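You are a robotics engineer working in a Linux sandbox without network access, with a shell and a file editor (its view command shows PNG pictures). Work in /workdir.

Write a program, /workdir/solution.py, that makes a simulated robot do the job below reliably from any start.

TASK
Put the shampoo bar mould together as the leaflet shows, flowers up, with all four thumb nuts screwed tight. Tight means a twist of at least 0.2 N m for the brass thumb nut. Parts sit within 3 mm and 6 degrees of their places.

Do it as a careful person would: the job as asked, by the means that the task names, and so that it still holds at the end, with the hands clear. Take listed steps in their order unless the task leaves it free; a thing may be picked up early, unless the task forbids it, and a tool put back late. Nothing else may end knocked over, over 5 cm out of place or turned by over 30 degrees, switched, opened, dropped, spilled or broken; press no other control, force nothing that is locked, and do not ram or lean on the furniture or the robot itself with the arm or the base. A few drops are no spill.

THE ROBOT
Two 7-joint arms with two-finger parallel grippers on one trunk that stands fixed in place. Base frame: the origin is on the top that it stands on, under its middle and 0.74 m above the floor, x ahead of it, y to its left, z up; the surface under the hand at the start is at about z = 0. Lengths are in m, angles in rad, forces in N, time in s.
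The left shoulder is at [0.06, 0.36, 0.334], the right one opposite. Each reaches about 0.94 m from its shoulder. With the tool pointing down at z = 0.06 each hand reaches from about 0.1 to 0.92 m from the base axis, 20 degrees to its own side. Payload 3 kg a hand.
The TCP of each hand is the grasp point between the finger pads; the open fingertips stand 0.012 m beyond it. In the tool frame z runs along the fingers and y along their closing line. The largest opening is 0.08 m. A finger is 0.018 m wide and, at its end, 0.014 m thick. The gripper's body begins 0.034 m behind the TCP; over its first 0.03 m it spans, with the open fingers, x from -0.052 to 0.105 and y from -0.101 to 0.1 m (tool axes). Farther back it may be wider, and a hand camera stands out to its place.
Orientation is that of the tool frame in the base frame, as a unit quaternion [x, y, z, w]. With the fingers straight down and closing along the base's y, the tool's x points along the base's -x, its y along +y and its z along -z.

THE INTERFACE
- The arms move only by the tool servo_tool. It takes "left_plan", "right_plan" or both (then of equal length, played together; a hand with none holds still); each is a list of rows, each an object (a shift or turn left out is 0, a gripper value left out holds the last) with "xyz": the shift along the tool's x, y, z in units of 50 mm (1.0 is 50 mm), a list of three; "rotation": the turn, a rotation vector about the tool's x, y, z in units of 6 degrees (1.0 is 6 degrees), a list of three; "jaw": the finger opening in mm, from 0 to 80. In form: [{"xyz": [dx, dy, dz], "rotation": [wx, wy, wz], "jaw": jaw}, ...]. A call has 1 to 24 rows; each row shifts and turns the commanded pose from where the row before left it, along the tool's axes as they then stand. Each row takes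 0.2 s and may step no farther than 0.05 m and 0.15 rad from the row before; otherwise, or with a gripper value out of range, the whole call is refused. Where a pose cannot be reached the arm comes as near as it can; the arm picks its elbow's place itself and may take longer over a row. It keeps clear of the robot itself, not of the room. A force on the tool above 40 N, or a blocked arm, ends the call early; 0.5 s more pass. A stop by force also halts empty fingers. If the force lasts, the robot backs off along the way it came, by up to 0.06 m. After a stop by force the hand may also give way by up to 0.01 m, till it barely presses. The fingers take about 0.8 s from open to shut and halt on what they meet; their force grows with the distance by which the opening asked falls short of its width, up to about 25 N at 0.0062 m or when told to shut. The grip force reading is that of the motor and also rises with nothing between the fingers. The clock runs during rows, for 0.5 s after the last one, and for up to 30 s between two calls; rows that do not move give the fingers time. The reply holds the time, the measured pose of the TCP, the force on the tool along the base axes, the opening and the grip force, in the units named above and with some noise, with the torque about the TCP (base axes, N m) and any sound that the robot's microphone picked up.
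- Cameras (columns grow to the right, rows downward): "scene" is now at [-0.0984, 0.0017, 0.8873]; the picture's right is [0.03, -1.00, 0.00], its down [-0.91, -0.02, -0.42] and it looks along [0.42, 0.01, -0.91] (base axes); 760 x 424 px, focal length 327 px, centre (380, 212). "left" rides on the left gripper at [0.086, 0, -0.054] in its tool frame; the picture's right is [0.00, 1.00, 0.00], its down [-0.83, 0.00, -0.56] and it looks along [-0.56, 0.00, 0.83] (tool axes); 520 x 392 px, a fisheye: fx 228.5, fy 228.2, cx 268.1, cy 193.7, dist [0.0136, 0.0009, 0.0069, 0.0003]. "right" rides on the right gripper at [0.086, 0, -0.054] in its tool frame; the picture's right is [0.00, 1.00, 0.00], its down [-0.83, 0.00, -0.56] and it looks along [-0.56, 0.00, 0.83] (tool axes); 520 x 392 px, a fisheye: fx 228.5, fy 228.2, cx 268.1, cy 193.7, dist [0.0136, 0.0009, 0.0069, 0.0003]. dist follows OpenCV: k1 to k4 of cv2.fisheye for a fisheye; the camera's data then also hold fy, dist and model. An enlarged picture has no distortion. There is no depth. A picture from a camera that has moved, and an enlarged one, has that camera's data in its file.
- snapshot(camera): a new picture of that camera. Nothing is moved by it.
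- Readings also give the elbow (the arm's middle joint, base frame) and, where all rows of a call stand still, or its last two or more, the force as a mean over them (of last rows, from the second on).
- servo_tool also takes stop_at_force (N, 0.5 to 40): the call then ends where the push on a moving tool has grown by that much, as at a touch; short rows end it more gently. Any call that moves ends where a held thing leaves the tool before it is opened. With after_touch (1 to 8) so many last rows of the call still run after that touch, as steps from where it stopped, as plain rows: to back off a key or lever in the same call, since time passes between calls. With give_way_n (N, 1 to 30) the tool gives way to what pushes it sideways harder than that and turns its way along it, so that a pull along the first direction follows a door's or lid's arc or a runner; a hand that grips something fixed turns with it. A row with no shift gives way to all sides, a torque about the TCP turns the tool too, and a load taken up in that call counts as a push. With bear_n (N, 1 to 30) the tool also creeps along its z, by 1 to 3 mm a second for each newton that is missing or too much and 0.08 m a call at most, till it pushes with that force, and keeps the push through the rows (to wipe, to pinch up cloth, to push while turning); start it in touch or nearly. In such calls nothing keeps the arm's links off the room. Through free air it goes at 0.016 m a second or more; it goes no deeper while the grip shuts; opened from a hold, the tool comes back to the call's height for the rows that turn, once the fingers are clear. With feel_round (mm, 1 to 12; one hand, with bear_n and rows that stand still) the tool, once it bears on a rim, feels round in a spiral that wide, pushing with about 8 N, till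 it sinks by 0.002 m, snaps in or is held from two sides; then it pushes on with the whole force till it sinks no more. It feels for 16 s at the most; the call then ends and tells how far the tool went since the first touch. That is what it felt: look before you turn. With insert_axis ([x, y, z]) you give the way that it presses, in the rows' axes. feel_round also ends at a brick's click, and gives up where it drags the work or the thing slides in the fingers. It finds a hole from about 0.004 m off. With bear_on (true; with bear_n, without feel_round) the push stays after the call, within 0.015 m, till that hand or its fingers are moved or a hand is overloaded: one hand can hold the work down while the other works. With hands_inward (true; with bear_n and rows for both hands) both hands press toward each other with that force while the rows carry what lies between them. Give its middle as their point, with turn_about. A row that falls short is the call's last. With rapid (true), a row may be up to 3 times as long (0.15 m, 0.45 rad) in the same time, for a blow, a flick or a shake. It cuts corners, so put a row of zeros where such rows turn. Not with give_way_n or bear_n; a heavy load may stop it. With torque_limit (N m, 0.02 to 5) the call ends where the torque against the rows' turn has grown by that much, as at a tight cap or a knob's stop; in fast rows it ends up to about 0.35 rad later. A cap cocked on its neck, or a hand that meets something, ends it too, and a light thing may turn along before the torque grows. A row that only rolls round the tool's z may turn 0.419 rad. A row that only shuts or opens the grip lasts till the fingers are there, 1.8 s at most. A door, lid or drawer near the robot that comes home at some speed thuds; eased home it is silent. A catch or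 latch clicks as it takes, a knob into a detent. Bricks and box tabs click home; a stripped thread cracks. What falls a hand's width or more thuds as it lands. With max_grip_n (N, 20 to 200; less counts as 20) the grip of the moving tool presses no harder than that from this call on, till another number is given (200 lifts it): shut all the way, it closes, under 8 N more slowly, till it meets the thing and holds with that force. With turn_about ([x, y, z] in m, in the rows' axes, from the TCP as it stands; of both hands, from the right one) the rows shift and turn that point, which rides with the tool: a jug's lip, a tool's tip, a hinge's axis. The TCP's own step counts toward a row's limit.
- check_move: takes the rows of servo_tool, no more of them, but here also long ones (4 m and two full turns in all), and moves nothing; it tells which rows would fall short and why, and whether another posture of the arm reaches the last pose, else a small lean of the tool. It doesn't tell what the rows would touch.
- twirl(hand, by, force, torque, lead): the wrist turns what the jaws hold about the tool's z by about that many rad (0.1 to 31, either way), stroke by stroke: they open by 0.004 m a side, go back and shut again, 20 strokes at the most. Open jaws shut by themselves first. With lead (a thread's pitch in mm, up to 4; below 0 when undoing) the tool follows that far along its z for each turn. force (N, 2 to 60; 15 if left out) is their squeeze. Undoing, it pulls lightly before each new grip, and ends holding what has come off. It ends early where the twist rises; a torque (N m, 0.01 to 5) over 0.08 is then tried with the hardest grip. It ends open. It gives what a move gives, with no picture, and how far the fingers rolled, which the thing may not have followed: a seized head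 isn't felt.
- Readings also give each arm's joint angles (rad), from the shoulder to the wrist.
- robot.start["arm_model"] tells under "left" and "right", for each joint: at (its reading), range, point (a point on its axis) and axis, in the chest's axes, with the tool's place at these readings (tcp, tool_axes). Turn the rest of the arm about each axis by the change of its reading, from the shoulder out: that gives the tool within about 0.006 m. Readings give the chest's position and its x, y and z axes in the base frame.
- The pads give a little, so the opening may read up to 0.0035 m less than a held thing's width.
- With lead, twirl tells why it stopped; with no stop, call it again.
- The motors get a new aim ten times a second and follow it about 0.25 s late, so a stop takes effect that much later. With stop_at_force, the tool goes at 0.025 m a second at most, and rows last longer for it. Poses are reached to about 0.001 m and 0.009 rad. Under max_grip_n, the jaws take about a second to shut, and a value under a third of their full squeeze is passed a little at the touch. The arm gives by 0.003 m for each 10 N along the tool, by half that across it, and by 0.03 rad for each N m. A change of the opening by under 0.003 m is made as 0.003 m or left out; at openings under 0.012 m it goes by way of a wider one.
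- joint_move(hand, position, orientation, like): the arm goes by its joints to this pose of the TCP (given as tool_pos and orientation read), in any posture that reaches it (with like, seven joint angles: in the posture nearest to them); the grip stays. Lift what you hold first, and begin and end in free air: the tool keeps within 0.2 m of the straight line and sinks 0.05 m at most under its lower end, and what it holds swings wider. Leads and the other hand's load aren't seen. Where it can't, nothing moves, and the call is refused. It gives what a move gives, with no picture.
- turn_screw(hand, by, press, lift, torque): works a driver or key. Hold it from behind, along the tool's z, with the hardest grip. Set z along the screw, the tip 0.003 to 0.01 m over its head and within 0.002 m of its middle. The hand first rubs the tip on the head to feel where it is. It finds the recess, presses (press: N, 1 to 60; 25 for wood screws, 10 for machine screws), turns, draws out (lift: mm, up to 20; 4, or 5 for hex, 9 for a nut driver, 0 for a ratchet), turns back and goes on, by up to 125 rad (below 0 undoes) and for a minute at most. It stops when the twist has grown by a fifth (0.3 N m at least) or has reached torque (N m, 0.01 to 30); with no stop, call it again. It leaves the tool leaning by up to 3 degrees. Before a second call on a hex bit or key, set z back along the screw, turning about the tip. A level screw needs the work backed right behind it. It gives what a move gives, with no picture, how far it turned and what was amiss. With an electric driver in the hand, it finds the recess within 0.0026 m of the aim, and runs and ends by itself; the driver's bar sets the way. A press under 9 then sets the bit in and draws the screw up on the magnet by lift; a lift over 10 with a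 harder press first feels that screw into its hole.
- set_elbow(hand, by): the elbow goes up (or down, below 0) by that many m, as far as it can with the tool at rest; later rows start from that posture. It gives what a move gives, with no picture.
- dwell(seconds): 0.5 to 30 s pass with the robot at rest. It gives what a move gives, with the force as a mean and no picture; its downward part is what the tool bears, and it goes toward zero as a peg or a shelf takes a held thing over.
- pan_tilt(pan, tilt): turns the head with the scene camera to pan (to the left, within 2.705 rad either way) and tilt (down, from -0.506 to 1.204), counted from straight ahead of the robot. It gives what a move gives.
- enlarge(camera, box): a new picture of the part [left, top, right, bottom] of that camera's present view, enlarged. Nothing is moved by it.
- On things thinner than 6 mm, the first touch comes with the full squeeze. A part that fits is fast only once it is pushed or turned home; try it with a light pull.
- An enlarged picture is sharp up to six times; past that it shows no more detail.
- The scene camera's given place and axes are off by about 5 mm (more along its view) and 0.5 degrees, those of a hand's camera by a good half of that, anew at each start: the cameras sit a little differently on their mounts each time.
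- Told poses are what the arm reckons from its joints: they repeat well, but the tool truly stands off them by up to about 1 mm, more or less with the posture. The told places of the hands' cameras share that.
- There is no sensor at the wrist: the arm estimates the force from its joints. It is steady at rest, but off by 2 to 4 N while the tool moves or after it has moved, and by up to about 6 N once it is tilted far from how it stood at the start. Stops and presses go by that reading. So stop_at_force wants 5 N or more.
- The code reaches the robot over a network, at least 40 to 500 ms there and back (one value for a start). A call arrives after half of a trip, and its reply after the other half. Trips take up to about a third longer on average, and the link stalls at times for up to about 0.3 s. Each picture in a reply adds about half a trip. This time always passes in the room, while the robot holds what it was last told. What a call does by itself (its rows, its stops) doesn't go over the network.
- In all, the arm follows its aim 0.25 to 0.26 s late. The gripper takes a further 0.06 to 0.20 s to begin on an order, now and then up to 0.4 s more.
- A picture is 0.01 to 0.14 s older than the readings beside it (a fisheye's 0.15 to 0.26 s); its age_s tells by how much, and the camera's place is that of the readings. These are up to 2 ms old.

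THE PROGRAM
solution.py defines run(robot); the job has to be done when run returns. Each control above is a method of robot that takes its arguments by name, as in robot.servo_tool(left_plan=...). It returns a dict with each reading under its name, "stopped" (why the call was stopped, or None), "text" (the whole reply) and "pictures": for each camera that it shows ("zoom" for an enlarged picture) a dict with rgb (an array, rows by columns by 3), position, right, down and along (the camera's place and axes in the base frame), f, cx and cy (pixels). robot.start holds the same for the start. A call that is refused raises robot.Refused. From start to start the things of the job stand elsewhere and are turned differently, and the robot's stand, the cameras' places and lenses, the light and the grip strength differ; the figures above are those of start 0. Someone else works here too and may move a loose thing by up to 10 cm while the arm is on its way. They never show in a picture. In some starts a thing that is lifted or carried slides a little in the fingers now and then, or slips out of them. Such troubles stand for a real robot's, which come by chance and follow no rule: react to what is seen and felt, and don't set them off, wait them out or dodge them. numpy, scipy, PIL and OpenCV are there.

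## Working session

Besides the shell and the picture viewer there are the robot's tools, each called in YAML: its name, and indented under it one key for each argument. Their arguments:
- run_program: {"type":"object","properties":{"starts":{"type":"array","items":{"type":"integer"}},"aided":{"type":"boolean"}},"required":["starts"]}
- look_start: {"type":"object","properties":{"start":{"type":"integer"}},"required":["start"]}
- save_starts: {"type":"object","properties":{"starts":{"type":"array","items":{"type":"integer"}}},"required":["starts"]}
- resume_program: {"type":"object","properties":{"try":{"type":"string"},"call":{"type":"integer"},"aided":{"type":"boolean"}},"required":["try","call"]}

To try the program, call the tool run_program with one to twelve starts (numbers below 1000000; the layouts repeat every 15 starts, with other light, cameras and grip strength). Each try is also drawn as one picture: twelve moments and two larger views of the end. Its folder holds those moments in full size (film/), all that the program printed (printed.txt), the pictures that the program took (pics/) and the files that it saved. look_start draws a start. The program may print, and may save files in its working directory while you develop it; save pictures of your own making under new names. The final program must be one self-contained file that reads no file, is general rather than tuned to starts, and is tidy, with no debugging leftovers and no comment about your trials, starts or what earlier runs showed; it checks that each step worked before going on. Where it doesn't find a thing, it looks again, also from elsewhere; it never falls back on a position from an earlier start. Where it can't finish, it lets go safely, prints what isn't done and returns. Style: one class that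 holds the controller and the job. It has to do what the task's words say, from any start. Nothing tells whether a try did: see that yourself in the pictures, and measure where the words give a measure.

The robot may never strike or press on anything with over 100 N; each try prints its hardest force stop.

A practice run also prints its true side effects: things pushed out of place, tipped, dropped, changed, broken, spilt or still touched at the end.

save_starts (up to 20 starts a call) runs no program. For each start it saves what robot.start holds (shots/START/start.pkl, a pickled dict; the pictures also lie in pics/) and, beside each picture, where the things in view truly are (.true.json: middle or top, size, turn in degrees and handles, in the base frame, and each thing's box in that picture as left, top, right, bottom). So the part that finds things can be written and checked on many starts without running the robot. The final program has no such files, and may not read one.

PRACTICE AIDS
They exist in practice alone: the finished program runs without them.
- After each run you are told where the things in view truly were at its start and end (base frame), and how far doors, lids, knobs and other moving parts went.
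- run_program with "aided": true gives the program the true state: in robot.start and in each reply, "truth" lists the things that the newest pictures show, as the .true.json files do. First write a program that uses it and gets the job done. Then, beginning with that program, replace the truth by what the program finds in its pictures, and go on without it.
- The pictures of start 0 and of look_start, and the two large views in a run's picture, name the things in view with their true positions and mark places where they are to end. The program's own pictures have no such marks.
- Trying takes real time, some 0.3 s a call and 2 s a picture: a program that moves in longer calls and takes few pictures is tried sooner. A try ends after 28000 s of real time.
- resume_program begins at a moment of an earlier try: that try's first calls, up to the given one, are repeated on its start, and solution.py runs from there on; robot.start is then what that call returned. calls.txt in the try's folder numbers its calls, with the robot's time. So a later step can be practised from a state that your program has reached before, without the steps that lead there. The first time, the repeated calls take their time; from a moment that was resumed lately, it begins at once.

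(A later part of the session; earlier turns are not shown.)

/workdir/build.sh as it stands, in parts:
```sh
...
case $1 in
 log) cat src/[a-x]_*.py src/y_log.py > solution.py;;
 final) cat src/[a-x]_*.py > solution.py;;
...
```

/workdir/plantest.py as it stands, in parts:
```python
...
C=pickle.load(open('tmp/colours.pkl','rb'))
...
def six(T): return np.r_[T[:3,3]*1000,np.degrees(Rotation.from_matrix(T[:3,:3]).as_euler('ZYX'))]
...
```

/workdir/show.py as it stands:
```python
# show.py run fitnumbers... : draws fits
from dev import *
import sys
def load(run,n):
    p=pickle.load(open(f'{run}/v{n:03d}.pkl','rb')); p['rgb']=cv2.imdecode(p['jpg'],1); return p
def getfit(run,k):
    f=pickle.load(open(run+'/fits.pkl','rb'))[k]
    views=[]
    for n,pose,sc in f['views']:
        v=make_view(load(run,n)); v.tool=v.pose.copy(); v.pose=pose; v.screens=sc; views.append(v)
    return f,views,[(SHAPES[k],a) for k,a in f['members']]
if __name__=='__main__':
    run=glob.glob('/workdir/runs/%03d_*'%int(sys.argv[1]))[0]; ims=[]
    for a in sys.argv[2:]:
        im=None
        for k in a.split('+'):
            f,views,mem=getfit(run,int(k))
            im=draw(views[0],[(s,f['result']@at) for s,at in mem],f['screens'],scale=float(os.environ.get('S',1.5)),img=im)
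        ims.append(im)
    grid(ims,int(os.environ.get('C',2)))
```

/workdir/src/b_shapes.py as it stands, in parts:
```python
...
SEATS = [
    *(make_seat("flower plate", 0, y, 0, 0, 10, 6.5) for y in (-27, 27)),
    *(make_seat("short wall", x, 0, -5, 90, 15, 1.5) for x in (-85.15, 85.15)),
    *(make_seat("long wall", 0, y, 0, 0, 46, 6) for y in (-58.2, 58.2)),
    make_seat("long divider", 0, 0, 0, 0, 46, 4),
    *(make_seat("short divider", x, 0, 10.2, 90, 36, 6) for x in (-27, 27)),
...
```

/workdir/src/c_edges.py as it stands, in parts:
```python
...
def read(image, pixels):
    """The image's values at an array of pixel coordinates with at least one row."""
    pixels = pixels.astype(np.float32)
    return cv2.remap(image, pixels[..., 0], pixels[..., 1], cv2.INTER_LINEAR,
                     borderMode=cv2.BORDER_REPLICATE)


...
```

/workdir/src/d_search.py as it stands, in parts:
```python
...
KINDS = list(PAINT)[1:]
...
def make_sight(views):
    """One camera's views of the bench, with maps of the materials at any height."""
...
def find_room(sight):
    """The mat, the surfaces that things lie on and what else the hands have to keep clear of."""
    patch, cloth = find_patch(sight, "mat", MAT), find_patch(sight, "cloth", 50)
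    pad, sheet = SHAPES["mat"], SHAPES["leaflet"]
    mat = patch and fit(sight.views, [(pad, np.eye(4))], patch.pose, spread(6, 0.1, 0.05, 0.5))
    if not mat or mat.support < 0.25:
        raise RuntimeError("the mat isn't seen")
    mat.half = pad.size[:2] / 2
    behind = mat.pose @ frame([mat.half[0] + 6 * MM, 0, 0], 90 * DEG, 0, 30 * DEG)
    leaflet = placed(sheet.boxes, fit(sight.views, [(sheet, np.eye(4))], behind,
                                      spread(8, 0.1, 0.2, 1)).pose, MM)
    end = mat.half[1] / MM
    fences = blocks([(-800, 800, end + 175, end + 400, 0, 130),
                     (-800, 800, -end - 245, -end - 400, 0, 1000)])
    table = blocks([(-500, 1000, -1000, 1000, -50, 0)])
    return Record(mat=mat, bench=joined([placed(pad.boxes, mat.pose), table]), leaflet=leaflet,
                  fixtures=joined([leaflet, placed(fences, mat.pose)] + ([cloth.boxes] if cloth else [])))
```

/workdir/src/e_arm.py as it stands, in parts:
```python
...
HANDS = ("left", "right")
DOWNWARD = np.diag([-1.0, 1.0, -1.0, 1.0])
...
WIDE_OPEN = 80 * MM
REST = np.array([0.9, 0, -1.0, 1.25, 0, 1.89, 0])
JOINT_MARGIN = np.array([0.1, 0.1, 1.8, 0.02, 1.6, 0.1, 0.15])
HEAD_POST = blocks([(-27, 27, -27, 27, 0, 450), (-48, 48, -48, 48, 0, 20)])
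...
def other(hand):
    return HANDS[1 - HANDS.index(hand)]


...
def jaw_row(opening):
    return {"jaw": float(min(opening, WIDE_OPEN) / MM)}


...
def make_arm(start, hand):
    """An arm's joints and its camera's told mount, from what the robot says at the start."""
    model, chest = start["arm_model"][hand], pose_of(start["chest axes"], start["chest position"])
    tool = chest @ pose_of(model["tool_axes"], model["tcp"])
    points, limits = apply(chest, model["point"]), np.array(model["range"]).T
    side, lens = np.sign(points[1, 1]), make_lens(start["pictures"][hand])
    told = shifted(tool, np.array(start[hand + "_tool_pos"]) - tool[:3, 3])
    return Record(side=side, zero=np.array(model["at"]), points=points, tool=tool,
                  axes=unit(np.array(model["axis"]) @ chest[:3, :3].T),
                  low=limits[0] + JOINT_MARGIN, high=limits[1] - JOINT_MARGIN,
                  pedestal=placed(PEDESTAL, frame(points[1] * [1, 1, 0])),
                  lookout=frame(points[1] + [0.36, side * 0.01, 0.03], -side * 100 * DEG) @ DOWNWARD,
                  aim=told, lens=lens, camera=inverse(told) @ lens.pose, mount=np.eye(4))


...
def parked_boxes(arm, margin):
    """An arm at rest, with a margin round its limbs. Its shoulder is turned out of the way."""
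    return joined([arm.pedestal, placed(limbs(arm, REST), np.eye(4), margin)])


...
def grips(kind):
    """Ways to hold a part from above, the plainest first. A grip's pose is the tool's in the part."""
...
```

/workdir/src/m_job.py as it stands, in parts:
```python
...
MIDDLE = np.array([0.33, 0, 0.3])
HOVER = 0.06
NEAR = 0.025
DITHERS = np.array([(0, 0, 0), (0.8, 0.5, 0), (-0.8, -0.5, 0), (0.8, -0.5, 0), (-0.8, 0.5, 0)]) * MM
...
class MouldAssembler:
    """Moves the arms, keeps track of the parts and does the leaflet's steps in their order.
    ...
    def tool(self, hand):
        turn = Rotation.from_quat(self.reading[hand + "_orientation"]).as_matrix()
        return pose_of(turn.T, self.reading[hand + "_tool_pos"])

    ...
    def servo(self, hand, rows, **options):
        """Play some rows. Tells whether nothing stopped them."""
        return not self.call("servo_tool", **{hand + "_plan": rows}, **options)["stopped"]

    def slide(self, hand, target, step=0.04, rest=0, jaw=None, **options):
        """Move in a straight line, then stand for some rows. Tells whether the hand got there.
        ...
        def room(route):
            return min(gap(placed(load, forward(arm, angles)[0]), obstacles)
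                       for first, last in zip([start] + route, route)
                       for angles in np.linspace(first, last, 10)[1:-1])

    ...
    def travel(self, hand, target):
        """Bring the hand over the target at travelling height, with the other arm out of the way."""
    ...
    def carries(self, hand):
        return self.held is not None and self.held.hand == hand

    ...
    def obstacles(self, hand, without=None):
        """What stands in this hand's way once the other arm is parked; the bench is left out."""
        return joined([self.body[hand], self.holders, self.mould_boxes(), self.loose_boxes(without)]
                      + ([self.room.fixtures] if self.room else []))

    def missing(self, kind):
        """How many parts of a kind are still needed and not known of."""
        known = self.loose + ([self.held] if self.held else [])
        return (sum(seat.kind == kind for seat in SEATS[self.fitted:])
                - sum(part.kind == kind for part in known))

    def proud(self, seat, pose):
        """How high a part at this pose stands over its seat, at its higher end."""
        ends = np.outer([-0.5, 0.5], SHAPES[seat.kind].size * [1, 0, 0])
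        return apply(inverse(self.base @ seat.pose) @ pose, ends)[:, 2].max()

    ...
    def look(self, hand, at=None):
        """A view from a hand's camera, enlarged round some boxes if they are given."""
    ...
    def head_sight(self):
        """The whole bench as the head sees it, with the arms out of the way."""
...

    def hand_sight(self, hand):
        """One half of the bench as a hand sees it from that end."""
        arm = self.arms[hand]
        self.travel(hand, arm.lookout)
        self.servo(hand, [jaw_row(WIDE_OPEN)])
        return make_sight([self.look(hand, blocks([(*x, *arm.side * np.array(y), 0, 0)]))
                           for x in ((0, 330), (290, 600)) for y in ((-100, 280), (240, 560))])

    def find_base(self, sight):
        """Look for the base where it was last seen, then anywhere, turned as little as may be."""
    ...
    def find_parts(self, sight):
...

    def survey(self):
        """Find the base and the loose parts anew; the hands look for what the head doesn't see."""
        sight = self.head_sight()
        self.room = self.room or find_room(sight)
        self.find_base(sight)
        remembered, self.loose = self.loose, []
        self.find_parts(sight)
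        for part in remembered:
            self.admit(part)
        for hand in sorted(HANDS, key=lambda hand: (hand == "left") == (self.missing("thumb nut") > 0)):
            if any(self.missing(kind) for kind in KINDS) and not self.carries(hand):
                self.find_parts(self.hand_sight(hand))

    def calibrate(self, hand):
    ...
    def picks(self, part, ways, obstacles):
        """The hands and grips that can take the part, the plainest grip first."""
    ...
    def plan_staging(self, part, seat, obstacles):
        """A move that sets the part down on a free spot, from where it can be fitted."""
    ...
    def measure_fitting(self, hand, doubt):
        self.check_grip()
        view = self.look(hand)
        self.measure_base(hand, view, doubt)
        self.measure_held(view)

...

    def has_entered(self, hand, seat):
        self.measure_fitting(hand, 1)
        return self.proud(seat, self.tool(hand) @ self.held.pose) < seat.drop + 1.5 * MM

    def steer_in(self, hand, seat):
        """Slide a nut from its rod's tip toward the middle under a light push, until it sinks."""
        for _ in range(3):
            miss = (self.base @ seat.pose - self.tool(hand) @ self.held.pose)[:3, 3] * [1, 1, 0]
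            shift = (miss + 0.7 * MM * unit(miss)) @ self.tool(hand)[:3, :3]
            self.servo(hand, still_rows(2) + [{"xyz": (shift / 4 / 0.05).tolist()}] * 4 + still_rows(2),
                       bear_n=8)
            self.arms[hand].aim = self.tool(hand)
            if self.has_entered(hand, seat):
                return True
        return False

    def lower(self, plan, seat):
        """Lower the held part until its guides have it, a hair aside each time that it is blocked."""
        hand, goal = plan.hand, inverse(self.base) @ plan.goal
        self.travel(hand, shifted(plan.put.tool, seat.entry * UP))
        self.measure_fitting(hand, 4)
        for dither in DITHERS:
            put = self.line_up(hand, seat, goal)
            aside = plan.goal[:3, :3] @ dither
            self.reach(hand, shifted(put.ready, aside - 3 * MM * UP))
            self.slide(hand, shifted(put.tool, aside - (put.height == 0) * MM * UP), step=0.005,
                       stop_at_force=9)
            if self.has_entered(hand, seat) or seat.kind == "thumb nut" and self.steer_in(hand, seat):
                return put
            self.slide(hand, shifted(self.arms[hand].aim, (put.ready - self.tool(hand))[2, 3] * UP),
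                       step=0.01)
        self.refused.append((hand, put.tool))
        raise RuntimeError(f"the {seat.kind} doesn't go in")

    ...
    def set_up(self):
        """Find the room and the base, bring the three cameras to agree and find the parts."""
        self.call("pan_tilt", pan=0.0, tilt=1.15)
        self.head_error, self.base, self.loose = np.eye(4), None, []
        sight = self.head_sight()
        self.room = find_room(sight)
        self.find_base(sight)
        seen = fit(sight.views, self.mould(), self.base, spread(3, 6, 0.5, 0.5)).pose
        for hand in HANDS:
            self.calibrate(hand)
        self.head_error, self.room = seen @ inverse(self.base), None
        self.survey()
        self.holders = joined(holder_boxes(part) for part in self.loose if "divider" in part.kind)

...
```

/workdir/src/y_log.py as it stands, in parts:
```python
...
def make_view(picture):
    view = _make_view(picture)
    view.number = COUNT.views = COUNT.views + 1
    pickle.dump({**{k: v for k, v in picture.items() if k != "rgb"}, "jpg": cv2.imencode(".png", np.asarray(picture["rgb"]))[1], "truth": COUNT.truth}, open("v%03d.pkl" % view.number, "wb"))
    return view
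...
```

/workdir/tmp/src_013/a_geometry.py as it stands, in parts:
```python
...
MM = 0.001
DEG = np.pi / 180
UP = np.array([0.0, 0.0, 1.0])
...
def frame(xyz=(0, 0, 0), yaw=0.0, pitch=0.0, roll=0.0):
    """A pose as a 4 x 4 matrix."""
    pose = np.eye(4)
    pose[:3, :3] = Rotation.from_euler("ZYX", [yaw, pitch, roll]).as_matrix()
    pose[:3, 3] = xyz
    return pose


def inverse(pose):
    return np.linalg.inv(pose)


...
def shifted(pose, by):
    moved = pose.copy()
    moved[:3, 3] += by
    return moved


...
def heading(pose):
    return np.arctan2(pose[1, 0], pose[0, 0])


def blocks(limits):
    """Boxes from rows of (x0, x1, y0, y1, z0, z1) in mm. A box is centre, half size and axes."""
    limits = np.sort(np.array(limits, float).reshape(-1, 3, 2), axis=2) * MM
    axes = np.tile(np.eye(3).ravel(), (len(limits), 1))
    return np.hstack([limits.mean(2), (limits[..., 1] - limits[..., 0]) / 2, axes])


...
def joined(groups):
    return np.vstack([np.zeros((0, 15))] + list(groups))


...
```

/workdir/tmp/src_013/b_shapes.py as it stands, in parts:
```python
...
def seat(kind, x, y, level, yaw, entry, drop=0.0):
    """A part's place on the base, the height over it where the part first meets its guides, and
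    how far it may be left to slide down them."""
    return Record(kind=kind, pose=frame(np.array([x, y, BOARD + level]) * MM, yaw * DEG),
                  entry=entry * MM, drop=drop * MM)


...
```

View /workdir/tmp/m1.png

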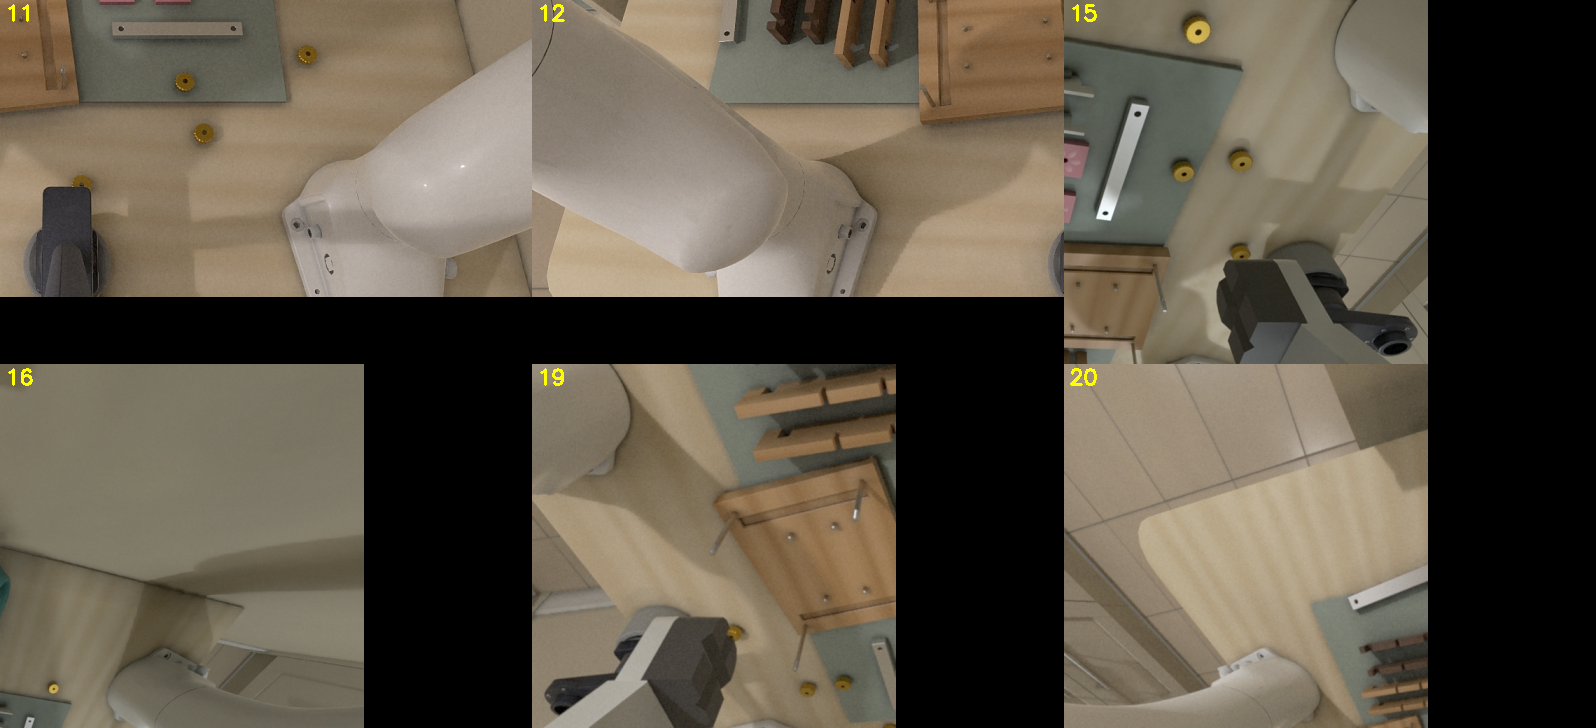

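```bash
cd /workdir && awk '/TAKE short wall/{f=1} f' runs/018_start128/log.txt | cut -c1-230 | head -70
```

```text
TAKE short wall [370.6 273.1   8.1  -0.5  -0.2   0. ] left grip [ 0.  0. 45.  0.  0.  0.] roll 0 cost 2.0 open 26/26 drop 0.0 goal [ 331.5   95.6   22.3 -179.7    0.2   -0. ]
  70 95.5s servo l [361.1  11.4 210.5 -90.2   0.3  -0. ] w 53.4 F [-1.7 -1.   0.4] T [0.23, -0.08, 0.02]  
  71 97.5s joint l [370.3 273.9 209.8  -0.2  -0.2  -0.3] w 53.4 F [-1.3 -2.1 -0.4] T [0.34, -0.08, 0.12]  
  72 98.9s servo l [369.9 273.2 112.7  -0.6  -0.2   0.1] w 34.6 F [-0.9 -0.2  1.1] T [0.01, 0.09, -0.08]  
    fit#63 v27 measure_loose short wall [367.1 271.3   7.9   0.3   0.1   0. ] d [-3.4 -1.8 -0.3  0.   0.1  0.8] sup 0.65 sure 0.56 n 186 truth-est [0.9 0.7 0.6] yaw -0.3 tilt 0
    fit#64 v27 measure_loose short wall [367.1 271.3   7.9   0.3   0.1   0. ] d [ 0.  -0.  -0.1  0.   0.   0. ] sup 0.65 sure 0.56 n 186 truth-est [0.9 0.7 0.6] yaw -0.3 tilt 0
    fit#65 v27 measure_loose short wall [367.2 317.5   7.9   0.3  -0.2   0.3] d [-3.8 -1.6 -0.3  0.3 -0.1  0.7] sup 0.61 sure 0.60 n 255 truth-est [0.9 0.6 0.6] yaw -0.3 tilt 0
    fit#66 v27 measure_loose long wall [367.8 225.2   7.5   0.3  -0.3  -0.1] d [-2.4 -1.9 -0.7 -0.1 -0.3  0.8] sup 0.78 sure 0.76 n 276 truth-est [0.3 0.7 0.3] yaw -0.3 tilt 0
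  74 100.5s servo l [366.6 271.1  77.6   0.5  -0.1   0.1] w 26.2 F [-0.6 -0.8  0.6] T [0.05, 0.04, 0.02]  
    fit#67 v28 measure_loose short wall [367.4 270.5   7.5   0.2  -0.   -0. ] d [ 0.2 -0.8 -0.7 -0.  -0.  -0. ] sup 0.68 sure 0.60 n 202 truth-est [0.6 1.5 1. ] yaw -0.2 tilt 0
    fit#68 v28 measure_loose short wall [367.4 270.5   7.4   0.2  -0.   -0. ] d [ 0.1  0.  -0.1 -0.  -0.  -0. ] sup 0.68 sure 0.59 n 202 truth-est [0.6 1.5 1.1] yaw -0.2 tilt 0
  76 102.5s servo l [367.  270.5  52.1   0.5  -0.1   0.1] w 26.2 F [-2.9  0.2  0.6] T [-0.03, -0.13, 0.1] {'stop_at_force': 8} 
  77 103.6s servo l [367.  270.5  52.   -0.   -0.1   0.1] w 12.2 F [-2.4  0.4  0.7] T [-0.06, -0.09, 0.08]  
  78 105.1s servo l [366.8 270.7  68.   -0.   -0.2   0.1] w 12.2 F [-0.3 -0.2 -1.2] T [0.05, -0.02, 0.02] {'stop_at_force': 15} 
  79 106.1s servo l [366.5 270.7 113.1  -0.   -0.1   0.1] w 12.2 F [-0.4  0.9 -2.2] T [-0.05, 0.13, 0.12]  
  80 107.2s servo l [366.9 270.9 210.9  -0.   -0.1   0.1] w 12.2 F [ 0.  -0.9 -1. ] T [0.25, 0.18, 0.06]  
  81 111.5s joint l [ 330.8   95.8  209.4 -179.7    0.2   -0.1] w 12.2 F [-1.7  0.7  0.9] T [0.08, 0.09, 0.0]  
    fit#69 v29 measure_base base [333.6  11.4   8.6 -90.   -0.    0. ] d [ 1.6  0.9  0.4 -0.  -0.  -0.3] sup 0.88 sure 0.85 n 407 truth-est [-0.6 -1.4 -0.5] yaw -0.0 tilt 0
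    fit#70 v29 measure_held short wall [ 330.2   97.   165.  -179.4    0.4    0.2] d [-0.9 -1.1 -0.6 -0.3  0.1 -0.3] sup 0.71 sure 0.58 n 168 truth-est [-0.  -2.1  0.5] yaw -0.6 tilt 0
    fit#71 v29 measure_held short wall [ 330.2   97.   165.1 -179.4    0.4    0.2] d [-0.8 -1.1 -0.7 -0.3  0.1 -0.3] sup 0.70 sure 0.56 n 168 truth-est [-0.  -2.1  0.4] yaw -0.6 tilt 0
  83 113.3s servo l [334.2  95.4  89.2 179.9   0.1  -0.2] w 12.2 F [0.3 0.9 0.6] T [-0.02, 0.21, 0.09]  
    fit#72 v30 measure_base base [333.7  11.4   8.2 -89.7  -0.1  -0. ] d [ 0.1 -0.  -0.  -0.1  0.   0.3] sup 0.87 sure 0.86 n 569 truth-est [-0.8 -1.5 -0.1] yaw -0.3 tilt 0
    fit#73 v30 measure_held short wall [ 333.4   96.6   44.7 -179.8    0.1    0.1] d [-1.  -1.  -0.5 -0.4 -0.  -0.3] sup 0.60 sure 0.47 n 170 truth-est [ 0.7 -1.7  0.8] yaw -0.2 tilt 0
    fit#74 v30 measure_held short wall [ 333.4   96.6   44.9 -179.8    0.2    0.2] d [-0.9 -1.  -0.7 -0.4 -0.  -0.3] sup 0.60 sure 0.47 n 170 truth-est [ 0.6 -1.7  0.6] yaw -0.2 tilt 0
  85 114.3s servo l [334.1  95.2  85.3 179.9  -0.   -0.2] w 12.2 F [0.5 2.  0.1] T [-0.22, 0.22, 0.04]  
  86 115.9s servo l [334.   95.2  70.4 179.9  -0.   -0.2] w 12.2 F [ 1.6 -0.4  0.9] T [0.16, 0.35, 0.11] {'stop_at_force': 9} STOP stopped in row 4 (left hand): the force on the tool changed by as much as was asked; the commanded 
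    fit#75 v31 measure_base base [334.   11.3   8.6 -89.6  -0.1  -0. ] d [ 0.2 -0.1  0.4 -0.1  0.   0. ] sup 0.89 sure 0.86 n 548 truth-est [-1.  -1.4 -0.6] yaw -0.4 tilt 0
    fit#76 v31 measure_held short wall [ 333.3   96.5   26.1 -179.8    0.3    0.1] d [-0.8 -1.1 -0.7 -0.3  0.2 -0.3] sup 0.57 sure 0.49 n 162 truth-est [-0.2 -1.5  0.4] yaw -0.2 tilt 1
    fit#77 v31 measure_held short wall [ 333.5   96.5   26.2 -179.8    0.4    0.1] d [-0.6 -1.1 -0.8 -0.3  0.3 -0.3] sup 0.56 sure 0.49 n 161 truth-est [-0.3 -1.5  0.3] yaw -0.2 tilt 1
  88 117.0s servo l [333.6  95.2  89.4 179.9  -0.   -0.2] w 12.2 F [ 0.9 -0.7 -0.2] T [0.2, 0.22, 0.03]  
  89 118.0s servo l [333.6  95.3  89.1 179.9  -0.   -0.2] w 12.2 F [ 1.  -0.5 -0.2] T [0.17, 0.22, 0.03]  
    fit#78 v32 measure_base base [333.8  11.1   9.  -89.7  -0.1  -0. ] d [-0.1 -0.2  0.8 -0.1  0.  -0. ] sup 0.85 sure 0.84 n 569 truth-est [-0.8 -1.2 -1. ] yaw -0.3 tilt 0
    fit#79 v32 measure_held short wall [ 332.8   96.6   44.7 -179.9    0.3    0.1] d [-0.9 -1.1 -0.6 -0.3  0.1 -0.3] sup 0.61 sure 0.50 n 168 truth-est [ 0.3 -1.6  0.8] yaw -0.1 tilt 1
    fit#80 v32 measure_held short wall [ 332.9   96.6   44.9 -179.9    0.4    0.1] d [-0.8 -1.1 -0.8 -0.3  0.2 -0.3] sup 0.61 sure 0.50 n 167 truth-est [ 0.2 -1.7  0.6] yaw -0.1 tilt 1
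  91 119.0s servo l [333.7  94.3  86.5 179.9  -0.   -0.2] w 12.2 F [0.5 0.  1.3] T [0.09, 0.23, 0.08]  
  92 120.2s servo l [334.   94.1  81.7 179.8  -0.3  -0.2] w 12.2 F [0.5 0.1 2.4] T [-0.01, 0.23, 0.16] {'stop_at_force': 9} STOP stopped in row 4 (left hand): the force on the tool changed by as much as was asked; the commanded po
    fit#81 v33 measure_base base [334.   11.1   8.8 -89.7  -0.1  -0. ] d [ 0.1  0.   0.6 -0.1  0.   0. ] sup 0.86 sure 0.81 n 570 truth-est [-1.  -1.2 -0.7] yaw -0.3 tilt 0
    fit#82 v33 measure_held short wall [ 332.8   95.4   37.3 -179.9   -0.3    0.1] d [-1.  -1.1 -0.6 -0.4  0.  -0.3] sup 0.57 sure 0.47 n 168 truth-est [ 0.1 -1.4  1.2] yaw -0.1 tilt 0
    fit#83 v33 measure_held short wall [ 332.9   95.3   37.4 -179.9   -0.2    0.1] d [-0.9 -1.  -0.7 -0.4  0.1 -0.3] sup 0.57 sure 0.46 n 168 truth-est [-0.  -1.4  1.1] yaw -0.1 tilt 0
  94 121.3s servo l [333.7  94.6  89.7 179.8  -0.3  -0.2] w 12.2 F [-0.5  0.8 -0.8] T [-0.05, 0.04, 0.01]  
  95 122.4s servo l [ 335.    95.5   89.8 -179.9   -0.1   -0.2] w 12.2 F [-0.7 -0.3  0.1] T [0.07, 0.05, 0.1]  
    fit#84 v34 measure_base base [333.8  11.2   8.8 -89.8  -0.1  -0.1] d [-0.2  0.1  0.6 -0.1  0.1 -0.2] sup 0.86 sure 0.84 n 568 truth-est [-0.9 -1.3 -0.8] yaw -0.2 tilt 0
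    fit#85 v34 measure_held short wall [ 334.1   96.7   45.5 -179.6    0.1    0.2] d [-0.9 -1.  -0.7 -0.4  0.1 -0.3] sup 0.66 sure 0.55 n 168 truth-est [-0.1 -1.8  1. ] yaw -0.4 tilt 0
    fit#86 v34 measure_held short wall [ 334.2   96.7   45.6 -179.6    0.1    0.2] d [-0.8 -1.  -0.8 -0.4  0.1 -0.3] sup 0.65 sure 0.55 n 168 truth-est [-0.1 -1.8  0.9] yaw -0.4 tilt 0
  97 123.4s servo l [ 335.8   95.3   86.4 -179.8   -0.1   -0.2] w 12.2 F [-0.1  0.5  1.1] T [-0.01, 0.1, 0.11]  
  98 125.3s servo l [ 335.7   95.2   69.7 -179.8    0.2   -0.1] w 12.2 F [-0.4  0.8  2.1] T [-0.1, -0.05, -0.05] {'stop_at_force': 9} STOP stopped in row 5 (left hand): the force on the tool changed by as much as was asked; the co
    fit#87 v35 measure_base base [334.1  11.1   9.2 -89.7  -0.2  -0.1] d [ 0.3 -0.2  1.  -0.2  0.1  0.1] sup 0.86 sure 0.83 n 547 truth-est [-1.1 -1.3 -1.2] yaw -0.3 tilt 0
    fit#88 v35 measure_held short wall [ 335.5   96.3   25.4 -179.5    1.2    0.4] d [-0.5 -1.  -0.7 -0.5  0.8 -0.3] sup 0.52 sure 0.44 n 162 truth-est [ 0.  -1.4  0.1] yaw -0.5 tilt 2
    fit#89 v35 measure_held short wall [ 336.    96.3   25.7 -179.5    1.4    0.3] d [ 0.  -1.  -1.  -0.4  1.1 -0.3] sup 0.52 sure 0.44 n 163 truth-est [-0.3 -1.4 -0.2] yaw -0.5 tilt 2
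  100 126.5s servo l [335.5  95.7  89.1 179.7  -0.3  -0.1] w 12.2 F [-0.5 -1.5 -0.9] T [0.19, 0.13, -0.02]  
  101 127.4s servo l [ 334.7   95.5   88.7 -179.8   -0.8   -0.1] w 12.2 F [ 0. -1.  0.] T [0.18, 0.17, 0.03]  
    fit#90 v36 measure_base base [334.1  11.1   8.8 -89.7  -0.1  -0. ] d [ 0.   0.   0.6 -0.1  0.   0. ] sup 0.88 sure 0.86 n 568 truth-est [-1.1 -1.2 -0.8] yaw -0.3 tilt 0
    fit#91 v36 measure_held short wall [ 333.9   96.7   44.4 -179.5    0.3    0.2] d [-0.3 -1.1 -0.7 -0.3  1.  -0.3] sup 0.61 sure 0.48 n 169 truth-est [ 0.2 -1.8  1.1] yaw -0.5 tilt 1
    fit#92 v36 measure_held short wall [ 334.3   96.7   44.6 -179.6    0.5    0.2] d [ 0.1 -1.1 -0.9 -0.3  1.2 -0.3] sup 0.61 sure 0.49 n 169 truth-est [-0.  -1.8  0.9] yaw -0.4 tilt 1
  103 128.4s servo l [ 333.6   95.6   85.8 -179.8   -0.8   -0.1] w 12.2 F [-0.7 -0.6  2.2] T [0.17, 0.04, 0.04]  
  104 129.9s servo l [ 334.2   95.6   66.9 -179.9   -1.1   -0. ] w 12.2 F [-0.3  1.5  4.7] T [-0.06, 0.31, 0.08] {'stop_at_force': 9} 
    fit#93 v37 measure_base base [334.1  11.3   8.9 -89.6  -0.1  -0.1] d [-0.   0.2  0.7 -0.1  0.1  0. ] sup 0.83 sure 0.80 n 543 truth-est [-1.1 -1.4 -0.8] yaw -0.4 tilt 0
    fit#94 v37 measure_held short wall [ 333.    96.7   22.7 -179.6   -0.3    0.3] d [-0.4 -1.  -0.7 -0.5  0.8 -0.3] sup 0.53 sure 0.42 n 161 truth-est [-0.1 -1.8  0.8] yaw -0.4 tilt 0
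    fit#95 v37 measure_held short wall [ 333.4   96.7   22.9 -179.6    0.     0.3] d [ 0.1 -1.  -0.9 -0.4  1.1 -0.3] sup 0.52 sure 0.42 n 161 truth-est [-0.4 -1.8  0.6] yaw -0.4 tilt 0
  106 131.1s servo l [ 333.8   95.5   65.6 -179.9   -1.1   -0.1] w 25.9 F [-0.6  1.7  1.3] T [-0.07, 0.07, 0.16]  
  107 132.5s servo l [ 333.8   95.7  126.4 -179.9   -1.1   -0. ] w 25.9 F [0.1 0.8 0.2] T [-0.06, 0.14, 0.1]  
    fit#96 v38 measure_base base [334.   11.1   8.7 -89.7  -0.1  -0. ] d [-0.  -0.2  0.5 -0.1  0.  -0.1] sup 0.85 sure 0.83 n 645 truth-est [-1.1 -1.2 -0.6] yaw -0.3 tilt 0
    fit#97 v38 measure_seated short wall [333.8  96.7  22.6   0.4  -0.1   0.1] d [ 0.2  0.4 -1.2  0.2 -0.1  0.1] sup 0.57 sure 0.50 n 180 truth-est [-0.8 -1.6  0.9] yaw -0.4 tilt 0
    proud -0.3
DONE fill short wall fitted 3 call 108 t 132 real 312 s
TAKE short wall [367.2 317.5   7.9   0.3  -0.2   0.3] left grip [ 0.  0. 45.  0.  0.  0.] roll 0 cost 1.2 open 26/26 drop 0.0 goal [334.5 -74.   23.3   0.3   0.   -0.1]
  109 133.7s servo l [ 334.5   96.   209.4 -179.9   -1.    -0. ] w 25.9 F [-1.2  0.5  0.6] T [0.23, 0.0, 0.17]  
  110 137.9s joint l [366.7 316.8 210.5   0.3  -0.    0.2] w 25.9 F [-0.6  0.3  1.3] T [0.1, 0.0, 0.15]  
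DONE fill short wall fitted 3 call 110 t 138 real 16 s
```

```bash
cd /workdir && python - <<'E'
import re
def sub(f,a,b):
    s=open(f).read(); assert s.count(a)==1,(f,a,s.count(a)); open(f,'w').write(s.replace(a,b))
sub('src/e_arm.py','REST = np.array([0.9, 0, -1.0, 1.25, 0, 1.89, 0])','REST = np.array([0.9, -0.2, -0.88, 1.5, 0, 1.85, 0])')
sub('src/e_arm.py','''                  lookout=frame(points[1] + [0.36, side * 0.01, 0.03], -side * 100 * DEG) @ DOWNWARD,
''','')
sub('src/d_search.py','''    end = mat.half[1] / MM
    fences = blocks([(-800, 800, end + 175, end + 400, 0, 130),
''','''    back, end = mat.half / MM
    fences = blocks([(back + 210, 800, -800, 800, 0, 1000), (-800, 800, end + 175, end + 400, 0, 130),
''')
sub('src/b_shapes.py','0, 0, 10, 6.5) for y','0, 0, 10, 6.5, 3) for y')
f='src/m_job.py'
sub(f,'''HOVER = 0.06
''','''LOOKOUTS = [
    Record(at=(0.27, 0, 0.25), yaw=-180, xs=[(20, 400)], ys=[(-300, 30), (-30, 300)]),
    Record(at=(0.42, 0.37, 0.365), yaw=-100, xs=[(0, 330), (290, 600)], ys=[(-100, 280), (240, 560)]),
]
HOVER = 0.06
''')
sub(f,'''    def hand_sight(self, hand):
        """One half of the bench as a hand sees it from that end."""
        arm = self.arms[hand]
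        self.travel(hand, arm.lookout)
        self.servo(hand, [jaw_row(WIDE_OPEN)])
        return make_sight([self.look(hand, blocks([(*x, *arm.side * np.array(y), 0, 0)]))
                           for x in ((0, 330), (290, 600)) for y in ((-100, 280), (240, 560))])
''','''    def hand_sight(self, hand, lookout):
        """A stretch of the bench as a hand sees it. Lookouts are mirrored for the right hand."""
        side = self.arms[hand].side
        self.travel(hand, frame(lookout.at * np.array([1, side, 1]), side * lookout.yaw * DEG) @ DOWNWARD)
        self.servo(hand, [jaw_row(WIDE_OPEN)])
        return make_sight([self.look(hand, blocks([(*x, *side * np.array(y), 0, 0)]))
                           for x in lookout.xs for y in lookout.ys])
''')
sub(f,'''    def survey(self):
        """Find the base and the loose parts anew; the hands look for what the head doesn't see."""
        sight = self.head_sight()
        self.room = self.room or find_room(sight)
        self.find_base(sight)
''','''    def survey(self, sight):
        """Find the base and the loose parts anew; the hands look for what the head doesn't see."""
        self.find_base(sight)
''')
sub(f,'''        for hand in sorted(HANDS, key=lambda hand: (hand == "left") == (self.missing("thumb nut") > 0)):
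            if any(self.missing(kind) for kind in KINDS) and not self.carries(hand):
                self.find_parts(self.hand_sight(hand))
''','''        for lookout, hand in itertools.product(LOOKOUTS, HANDS[::-1]):
            if any(self.missing(kind) for kind in KINDS) and not self.carries(hand):
                self.find_parts(self.hand_sight(hand, lookout))
''')
sub(f,'''        self.head_error, self.room = seen @ inverse(self.base), None
        self.survey()
''','''        self.head_error = seen @ inverse(self.base)
        sight = self.head_sight()
        self.room = find_room(sight)
        self.survey(sight)
''')
sub(f,'''            self.survey()
''','''            self.survey(self.head_sight())
''')
sub(f,'''    def has_entered(self, hand, seat):
        self.measure_fitting(hand, 1)
        return self.proud(seat, self.tool(hand) @ self.held.pose) < seat.drop + 1.5 * MM
''','''    def left_to_go(self, hand, seat):
        """How much deeper the held part has to go before it may be let go."""
        self.measure_fitting(hand, 1)
        return self.proud(seat, self.tool(hand) @ self.held.pose) - seat.drop - 1.5 * MM

    def push_in(self, hand, seat, tool):
        """Lower the hand to a pose, once more and harder if the part stops just short of it."""
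        for force in (9, 12):
            self.slide(hand, tool, step=0.005, stop_at_force=force)
            left = self.left_to_go(hand, seat)
            if not 0 < left < 2 * MM:
                break
        return left <= 0
''')
sub(f,'''            if self.has_entered(hand, seat):
                return True
''','''            if self.left_to_go(hand, seat) <= 0:
                return True
''')
sub(f,'''            self.slide(hand, shifted(put.tool, aside - (put.height == 0) * MM * UP), step=0.005,
                       stop_at_force=9)
            if self.has_entered(hand, seat) or seat.kind == "thumb nut" and self.steer_in(hand, seat):
                return put
''','''            if (self.push_in(hand, seat, shifted(put.tool, aside - (put.height == 0) * MM * UP))
                    or seat.kind == "thumb nut" and self.steer_in(hand, seat)):
                return put
''')
sub('src/y_log.py','''    def survey(self):
        super().survey()''','''    def survey(self, sight):
        super().survey(sight)''')
E
export PYTHONPATH=$PYTHONPATH:.; (python plantest.py 106 107 108 109 111 112 > tmp/p1.txt 2>&1 &) ; python plantest.py 113 114 115 116 117 119 5 0 > tmp/p2.txt 2>&1; sleep 5; cat tmp/p1.txt tmp/p2.txt
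```

```text
106 missing ['thumb nut'] err 0.8 7.9s
106 r:4.2 l:12.3 lo14:2.9 lo14p-12:5.1 lo14:2.7 ro14:2.5 rr9:4.5 ro27:3.7 ro-27:2.9 l:3.7 lo-14p12:5.8 l:0.1 Tl10 l:0.0 Tl10 l:2.6 Tl10 r:4.1 Tr10 19.3s worst 3.9
107 missing [] err 1.4 6.3s
107 ro14:5.6 l:12.0 r:4.3 lp12:4.9 r:3.0 r:1.7 rr6:6.3 ro27:3.7 ro27:2.6 lp12:6.4 lo27:3.8 r:3.2 Tr10 l:4.1 Tl10 l:5.0 Tl10 STAGE[ 195. -315.]->[308. 310.]lp-25:8.2 r:2.8 Tr10 19.4s worst 3.5
108 missing [] err 0.9 6.5s
108 r:4.2 r:12.8 r:1.7 l:3.0 lo14:1.1 l:3.5 lo-42r-9:7.0 ro27:5.2 ro-27:2.9 ro27:7.0 l:5.0 r:5.9 Tr10 STAGE[ 213. -192.]->[398.  -9.]l:1.5 r:2.4 Tr10 l:1.5 Tl10 l:2.9 Tl10 34.0s worst 10.4
109 missing [] err 2.7 6.7s
109 lo14:7.1 lo-42:10.7 l:3.0 lo14:2.8 l:1.9 l:0.3 lo-14r-6:7.6 lo-27:2.6 lo27:2.6 l:2.5 lo27:4.0 l:0.0 Tl10 STAGE[  58. -233.]->[358. 271.]lp-25:11.7 l:0.6 Tl10 STAGE[ 199. -170.]->[358. 271.]lp15:3.3 r:1.5 Tr10 STAGE[71. 43.]->[358. 271.]lp15:9.9 l:0.7 Tl10 16.6s worst 2.8
111 missing ['clamp bar'] err 8.4 7.9s
111 r:4.2 l:12.6 l:2.7 lo14p12:6.1 r:2.1 r:0.1 rr9:6.3 ro27:3.7 ro27:3.1 l:3.8 STAGE[435. 518.]->[314. 313.]lo27p12r-9:10.4 r:3.9 l:1.5 Tl10 l:0.1 Tl10 STAGE[ 249. -315.]->[394. 272.]lp-15:4.2 r:3.4 Tr10 l:1.8 Tl10 22.4s worst 3.3
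112 missing [] err 2.6 6.0s
112 l:4.2 l:10.9 l:2.1 l:0.3 l:2.1 ro14:2.2 ro14r9:5.2 ro27:3.7 ro-27:2.9 l:4.0 l:2.2 l:0.4 Tl10 r:5.5 Tr10 l:2.5 Tl10 l:4.3 Tl10 16.9s worst 3.6
113 missing ['thumb nut'] err 6.1 7.8s
113 ro14:5.0 l:11.4 l:2.0 l:1.7 l:1.7 l:0.4 lr-9:8.0 lo-27:2.6 lo-27:3.2 l:2.2 l:2.2 l:0.7 Tl10 l:3.1 Tl10 l:4.5 Tl10 NONE thumb nut[array([ 202.07, -377.  ])] Tl10 15.9s worst 2.4
114 missing [] err 1.3 6.0s
114 l:5.4 l:10.7 lo14:3.1 lo14:1.0 STAGE[401. 299.]->[ 238. -170.]lo102:6.9 l:0.0 l:0.5 lo14r-6:6.8 lo-27:2.6 lo27:2.6 lo-27:3.8 l:2.8 l:0.8 Tl10 r:2.6 Tr10 l:4.7 Tl10 STAGE[  63. -120.]->[358. -50.]lp35:6.8 l:0.0 Tl10 20.4s worst 3.7
115 missing [] err 2.9 6.9s
115 ro14:5.2 l:11.8 l:1.9 l:1.2 l:1.8 lo-27:1.5 lr-6:6.1 lo-27:2.6 lo-27:3.1 l:2.2 l:2.2 l:1.7 Tl10 l:2.3 Tl10 l:4.8 Tl10 STAGE[ 268. -156.]->[238. 210.]lp35:10.8 r:2.8 Tr10 13.7s worst 2.6
116 missing [] err 1.0 6.0s
116 l:4.2 l:10.9 r:3.2 l:2.7 l:1.8 lo14:1.0 lr-9:5.7 lo-27:2.8 lo-27:2.6 lo-14p12:5.9 lo14:4.5 l:0.3 Tl10 r:2.0 Tr10 l:1.6 Tl10 l:0.0 Tl10 16.6s worst 2.7
117 missing [] err 1.7 7.2s
117 ro14:5.5 l:12.1 l:2.1 lo14:0.9 l:2.1 l:0.3 lr-6:6.2 lo-27:2.6 lo27:2.6 l:2.5 l:2.3 r:2.3 Tr10 l:1.5 Tl10 l:2.3 Tl10 STAGE[ 202. -254.]->[238. 310.]lp35:9.7 r:5.4 Tr10 13.4s worst 2.3
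119 missing [] err 1.8 7.8s
119 r:4.2 l:12.2 l:2.2 l:0.6 STAGE[357. 307.]->[398. 391.]ro-110:18.0 lo27:3.6 ro-27:6.1 ro27r6:7.6 ro27:3.7 ro-27:3.0 l:3.7 STAGE[417. 515.]->[358. -89.]lo-14:1.4 l:2.5 l:0.1 Tl10 l:0.6 Tl10 STAGE[ 201. -153.]->[318. -49.]lp-15:2.8 r:1.5 Tr10 l:2.5 Tl10 20.1s worst 3.4
5 r:4.7 l:11.9 l:2.1 lo14:1.0 l:1.9 lo-27:1.9 lr-9:5.0 lo-27:2.6 lo-27:2.6 l:2.4 l:2.2 STAGE[ 246. -110.]->[437. 221.]lp-15:4.3 r:1.5 Tr10 l:2.6 Tl10 l:2.3 Tl10 l:2.8 Tl10 18.0s worst 2.7
0 r:5.1 l:12.0 lo14:2.9 r:2.7 r:0.7 r:0.0 rr6:8.4 ro27:3.7 ro-27:2.8 l:3.8 lo42:4.8 l:0.3 Tl10 l:2.0 Tl10 STAGE[ 240. -320.]->[357. 271.]lp-15:4.2 r:1.5 Tr10 STAGE[ 125. -241.]->[357. 271.]lp-25:7.6 l:0.7 Tl10 20.0s worst 3.2
```

```bash
cd /workdir && cat > tmp/r2.py <<'E'
import sys
sys.argv=['x']
exec(open('plantest.py').read().split("for n in sys.argv")[0])
n='113'
job=MouldAssembler(Record(start=st)); run='runs/014_start'+n
views=[make_view(load(run,k)) for k in range(2,6)]
for v in views: v.pose=inverse(C[run]['G'])@v.pose
s=make_sight(views); job.room=find_room(s); job.find_base(s); job.fitted=14
print(job.room.fixtures[:,:6]*1000)
for xy in [(202.07,-377),(202,-370),(195,-377),(210,-385)]:
  part=Record(kind='thumb nut',pose=frame([xy[0]*MM,xy[1]*MM,0])); job.loose=[part]
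  for rest in ([0.9,0,-1.0,1.25,0,1.89,0],[0.9,-0.2,-0.88,1.5,0,1.85,0]):
    REST[:]=rest
    job.body={hand: joined([HEAD_POST, parked_boxes(job.arms[other(hand)], 0.02)]) for hand in HANDS}
    ob={h:job.obstacles(h,part) for h in HANDS}
    P=list(job.picks(part,grips('thumb nut'),ob))
    print(xy,rest,len(P),[(p.hand[0],round(p.grip.pitch/DEG),round(heading(p.pick.tool@DOWNWARD)/DEG),round(p.cost,1)) for p in P[:12]])
    t=time.time(); pl=job.plan_staging(part,SEATS[14],ob); print('   ',pl and (pl.hand,pl.cost,six(pl.goal)),time.time()-t)
E
export PYTHONPATH=$PYTHONPATH:.; python tmp/r2.py
```

```text
[[ 608.64    8.97  129.6   212.75    1.5   151.  ]
 [ 953.24    9.42  498.95  215.    800.    500.  ]
 [ 367.47  696.28   63.98  800.    112.5    65.  ]
 [ 368.13 -712.99  501.33  800.     77.5   500.  ]
 [ 534.   -494.     25.     96.     66.     25.  ]]
(202.07, -377) [0.9, 0, -1.0, 1.25, 0, 1.89, 0] 0 []
    None 0.5326840877532959
(202.07, -377) [0.9, -0.2, -0.88, 1.5, 0, 1.85, 0] 0 []
    None 0.5309741497039795
(202, -370) [0.9, 0, -1.0, 1.25, 0, 1.89, 0] 0 []
    None 0.5183792114257812
(202, -370) [0.9, -0.2, -0.88, 1.5, 0, 1.85, 0] 0 []
    None 0.5105764865875244
(195, -377) [0.9, 0, -1.0, 1.25, 0, 1.89, 0] 19 [('l', -15, 180, np.float64(8.1)), ('l', -15, 180, np.float64(9.6)), ('l', -15, 180, np.float64(11.1)), ('l', -25, 180, np.float64(9.8)), ('l', -25, 180, np.float64(11.3)), ('l', 35, 0, np.float64(10.5)), ('l', -15, 180, np.float64(12.9)), ('l', 35, 0, np.float64(12.0)), ('r', 45, 0, np.float64(10.7)), ('l', -25, 180, np.float64(14.1)), ('l', 35, 0, np.float64(13.3)), ('r', 45, 0, np.float64(12.2))]
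    ('right', np.float64(11.013517455429586), array([237.28, 208.71,   8.26,  44.99,   0.15,   0.01])) 1.104245901107788
(195, -377) [0.9, -0.2, -0.88, 1.5, 0, 1.85, 0] 19 [('l', -15, 180, np.float64(8.1)), ('l', -15, 180, np.float64(9.6)), ('l', -15, 180, np.float64(11.1)), ('l', -25, 180, np.float64(9.9)), ('l', -25, 180, np.float64(11.4)), ('l', 35, 0, np.float64(10.5)), ('l', -15, 180, np.float64(12.9)), ('l', 35, 0, np.float64(12.0)), ('r', 45, 0, np.float64(10.7)), ('l', -25, 180, np.float64(15.4)), ('l', 35, 0, np.float64(13.3)), ('r', 45, 0, np.float64(12.2))]
    ('right', np.float64(11.013517455429586), array([237.28, 208.71,   8.26,  44.99,   0.15,   0.01])) 1.1209943294525146
(210, -385) [0.9, 0, -1.0, 1.25, 0, 1.89, 0] 0 []
    None 0.5333192348480225
(210, -385) [0.9, -0.2, -0.88, 1.5, 0, 1.85, 0] 0 []
    None 0.5112454891204834
```

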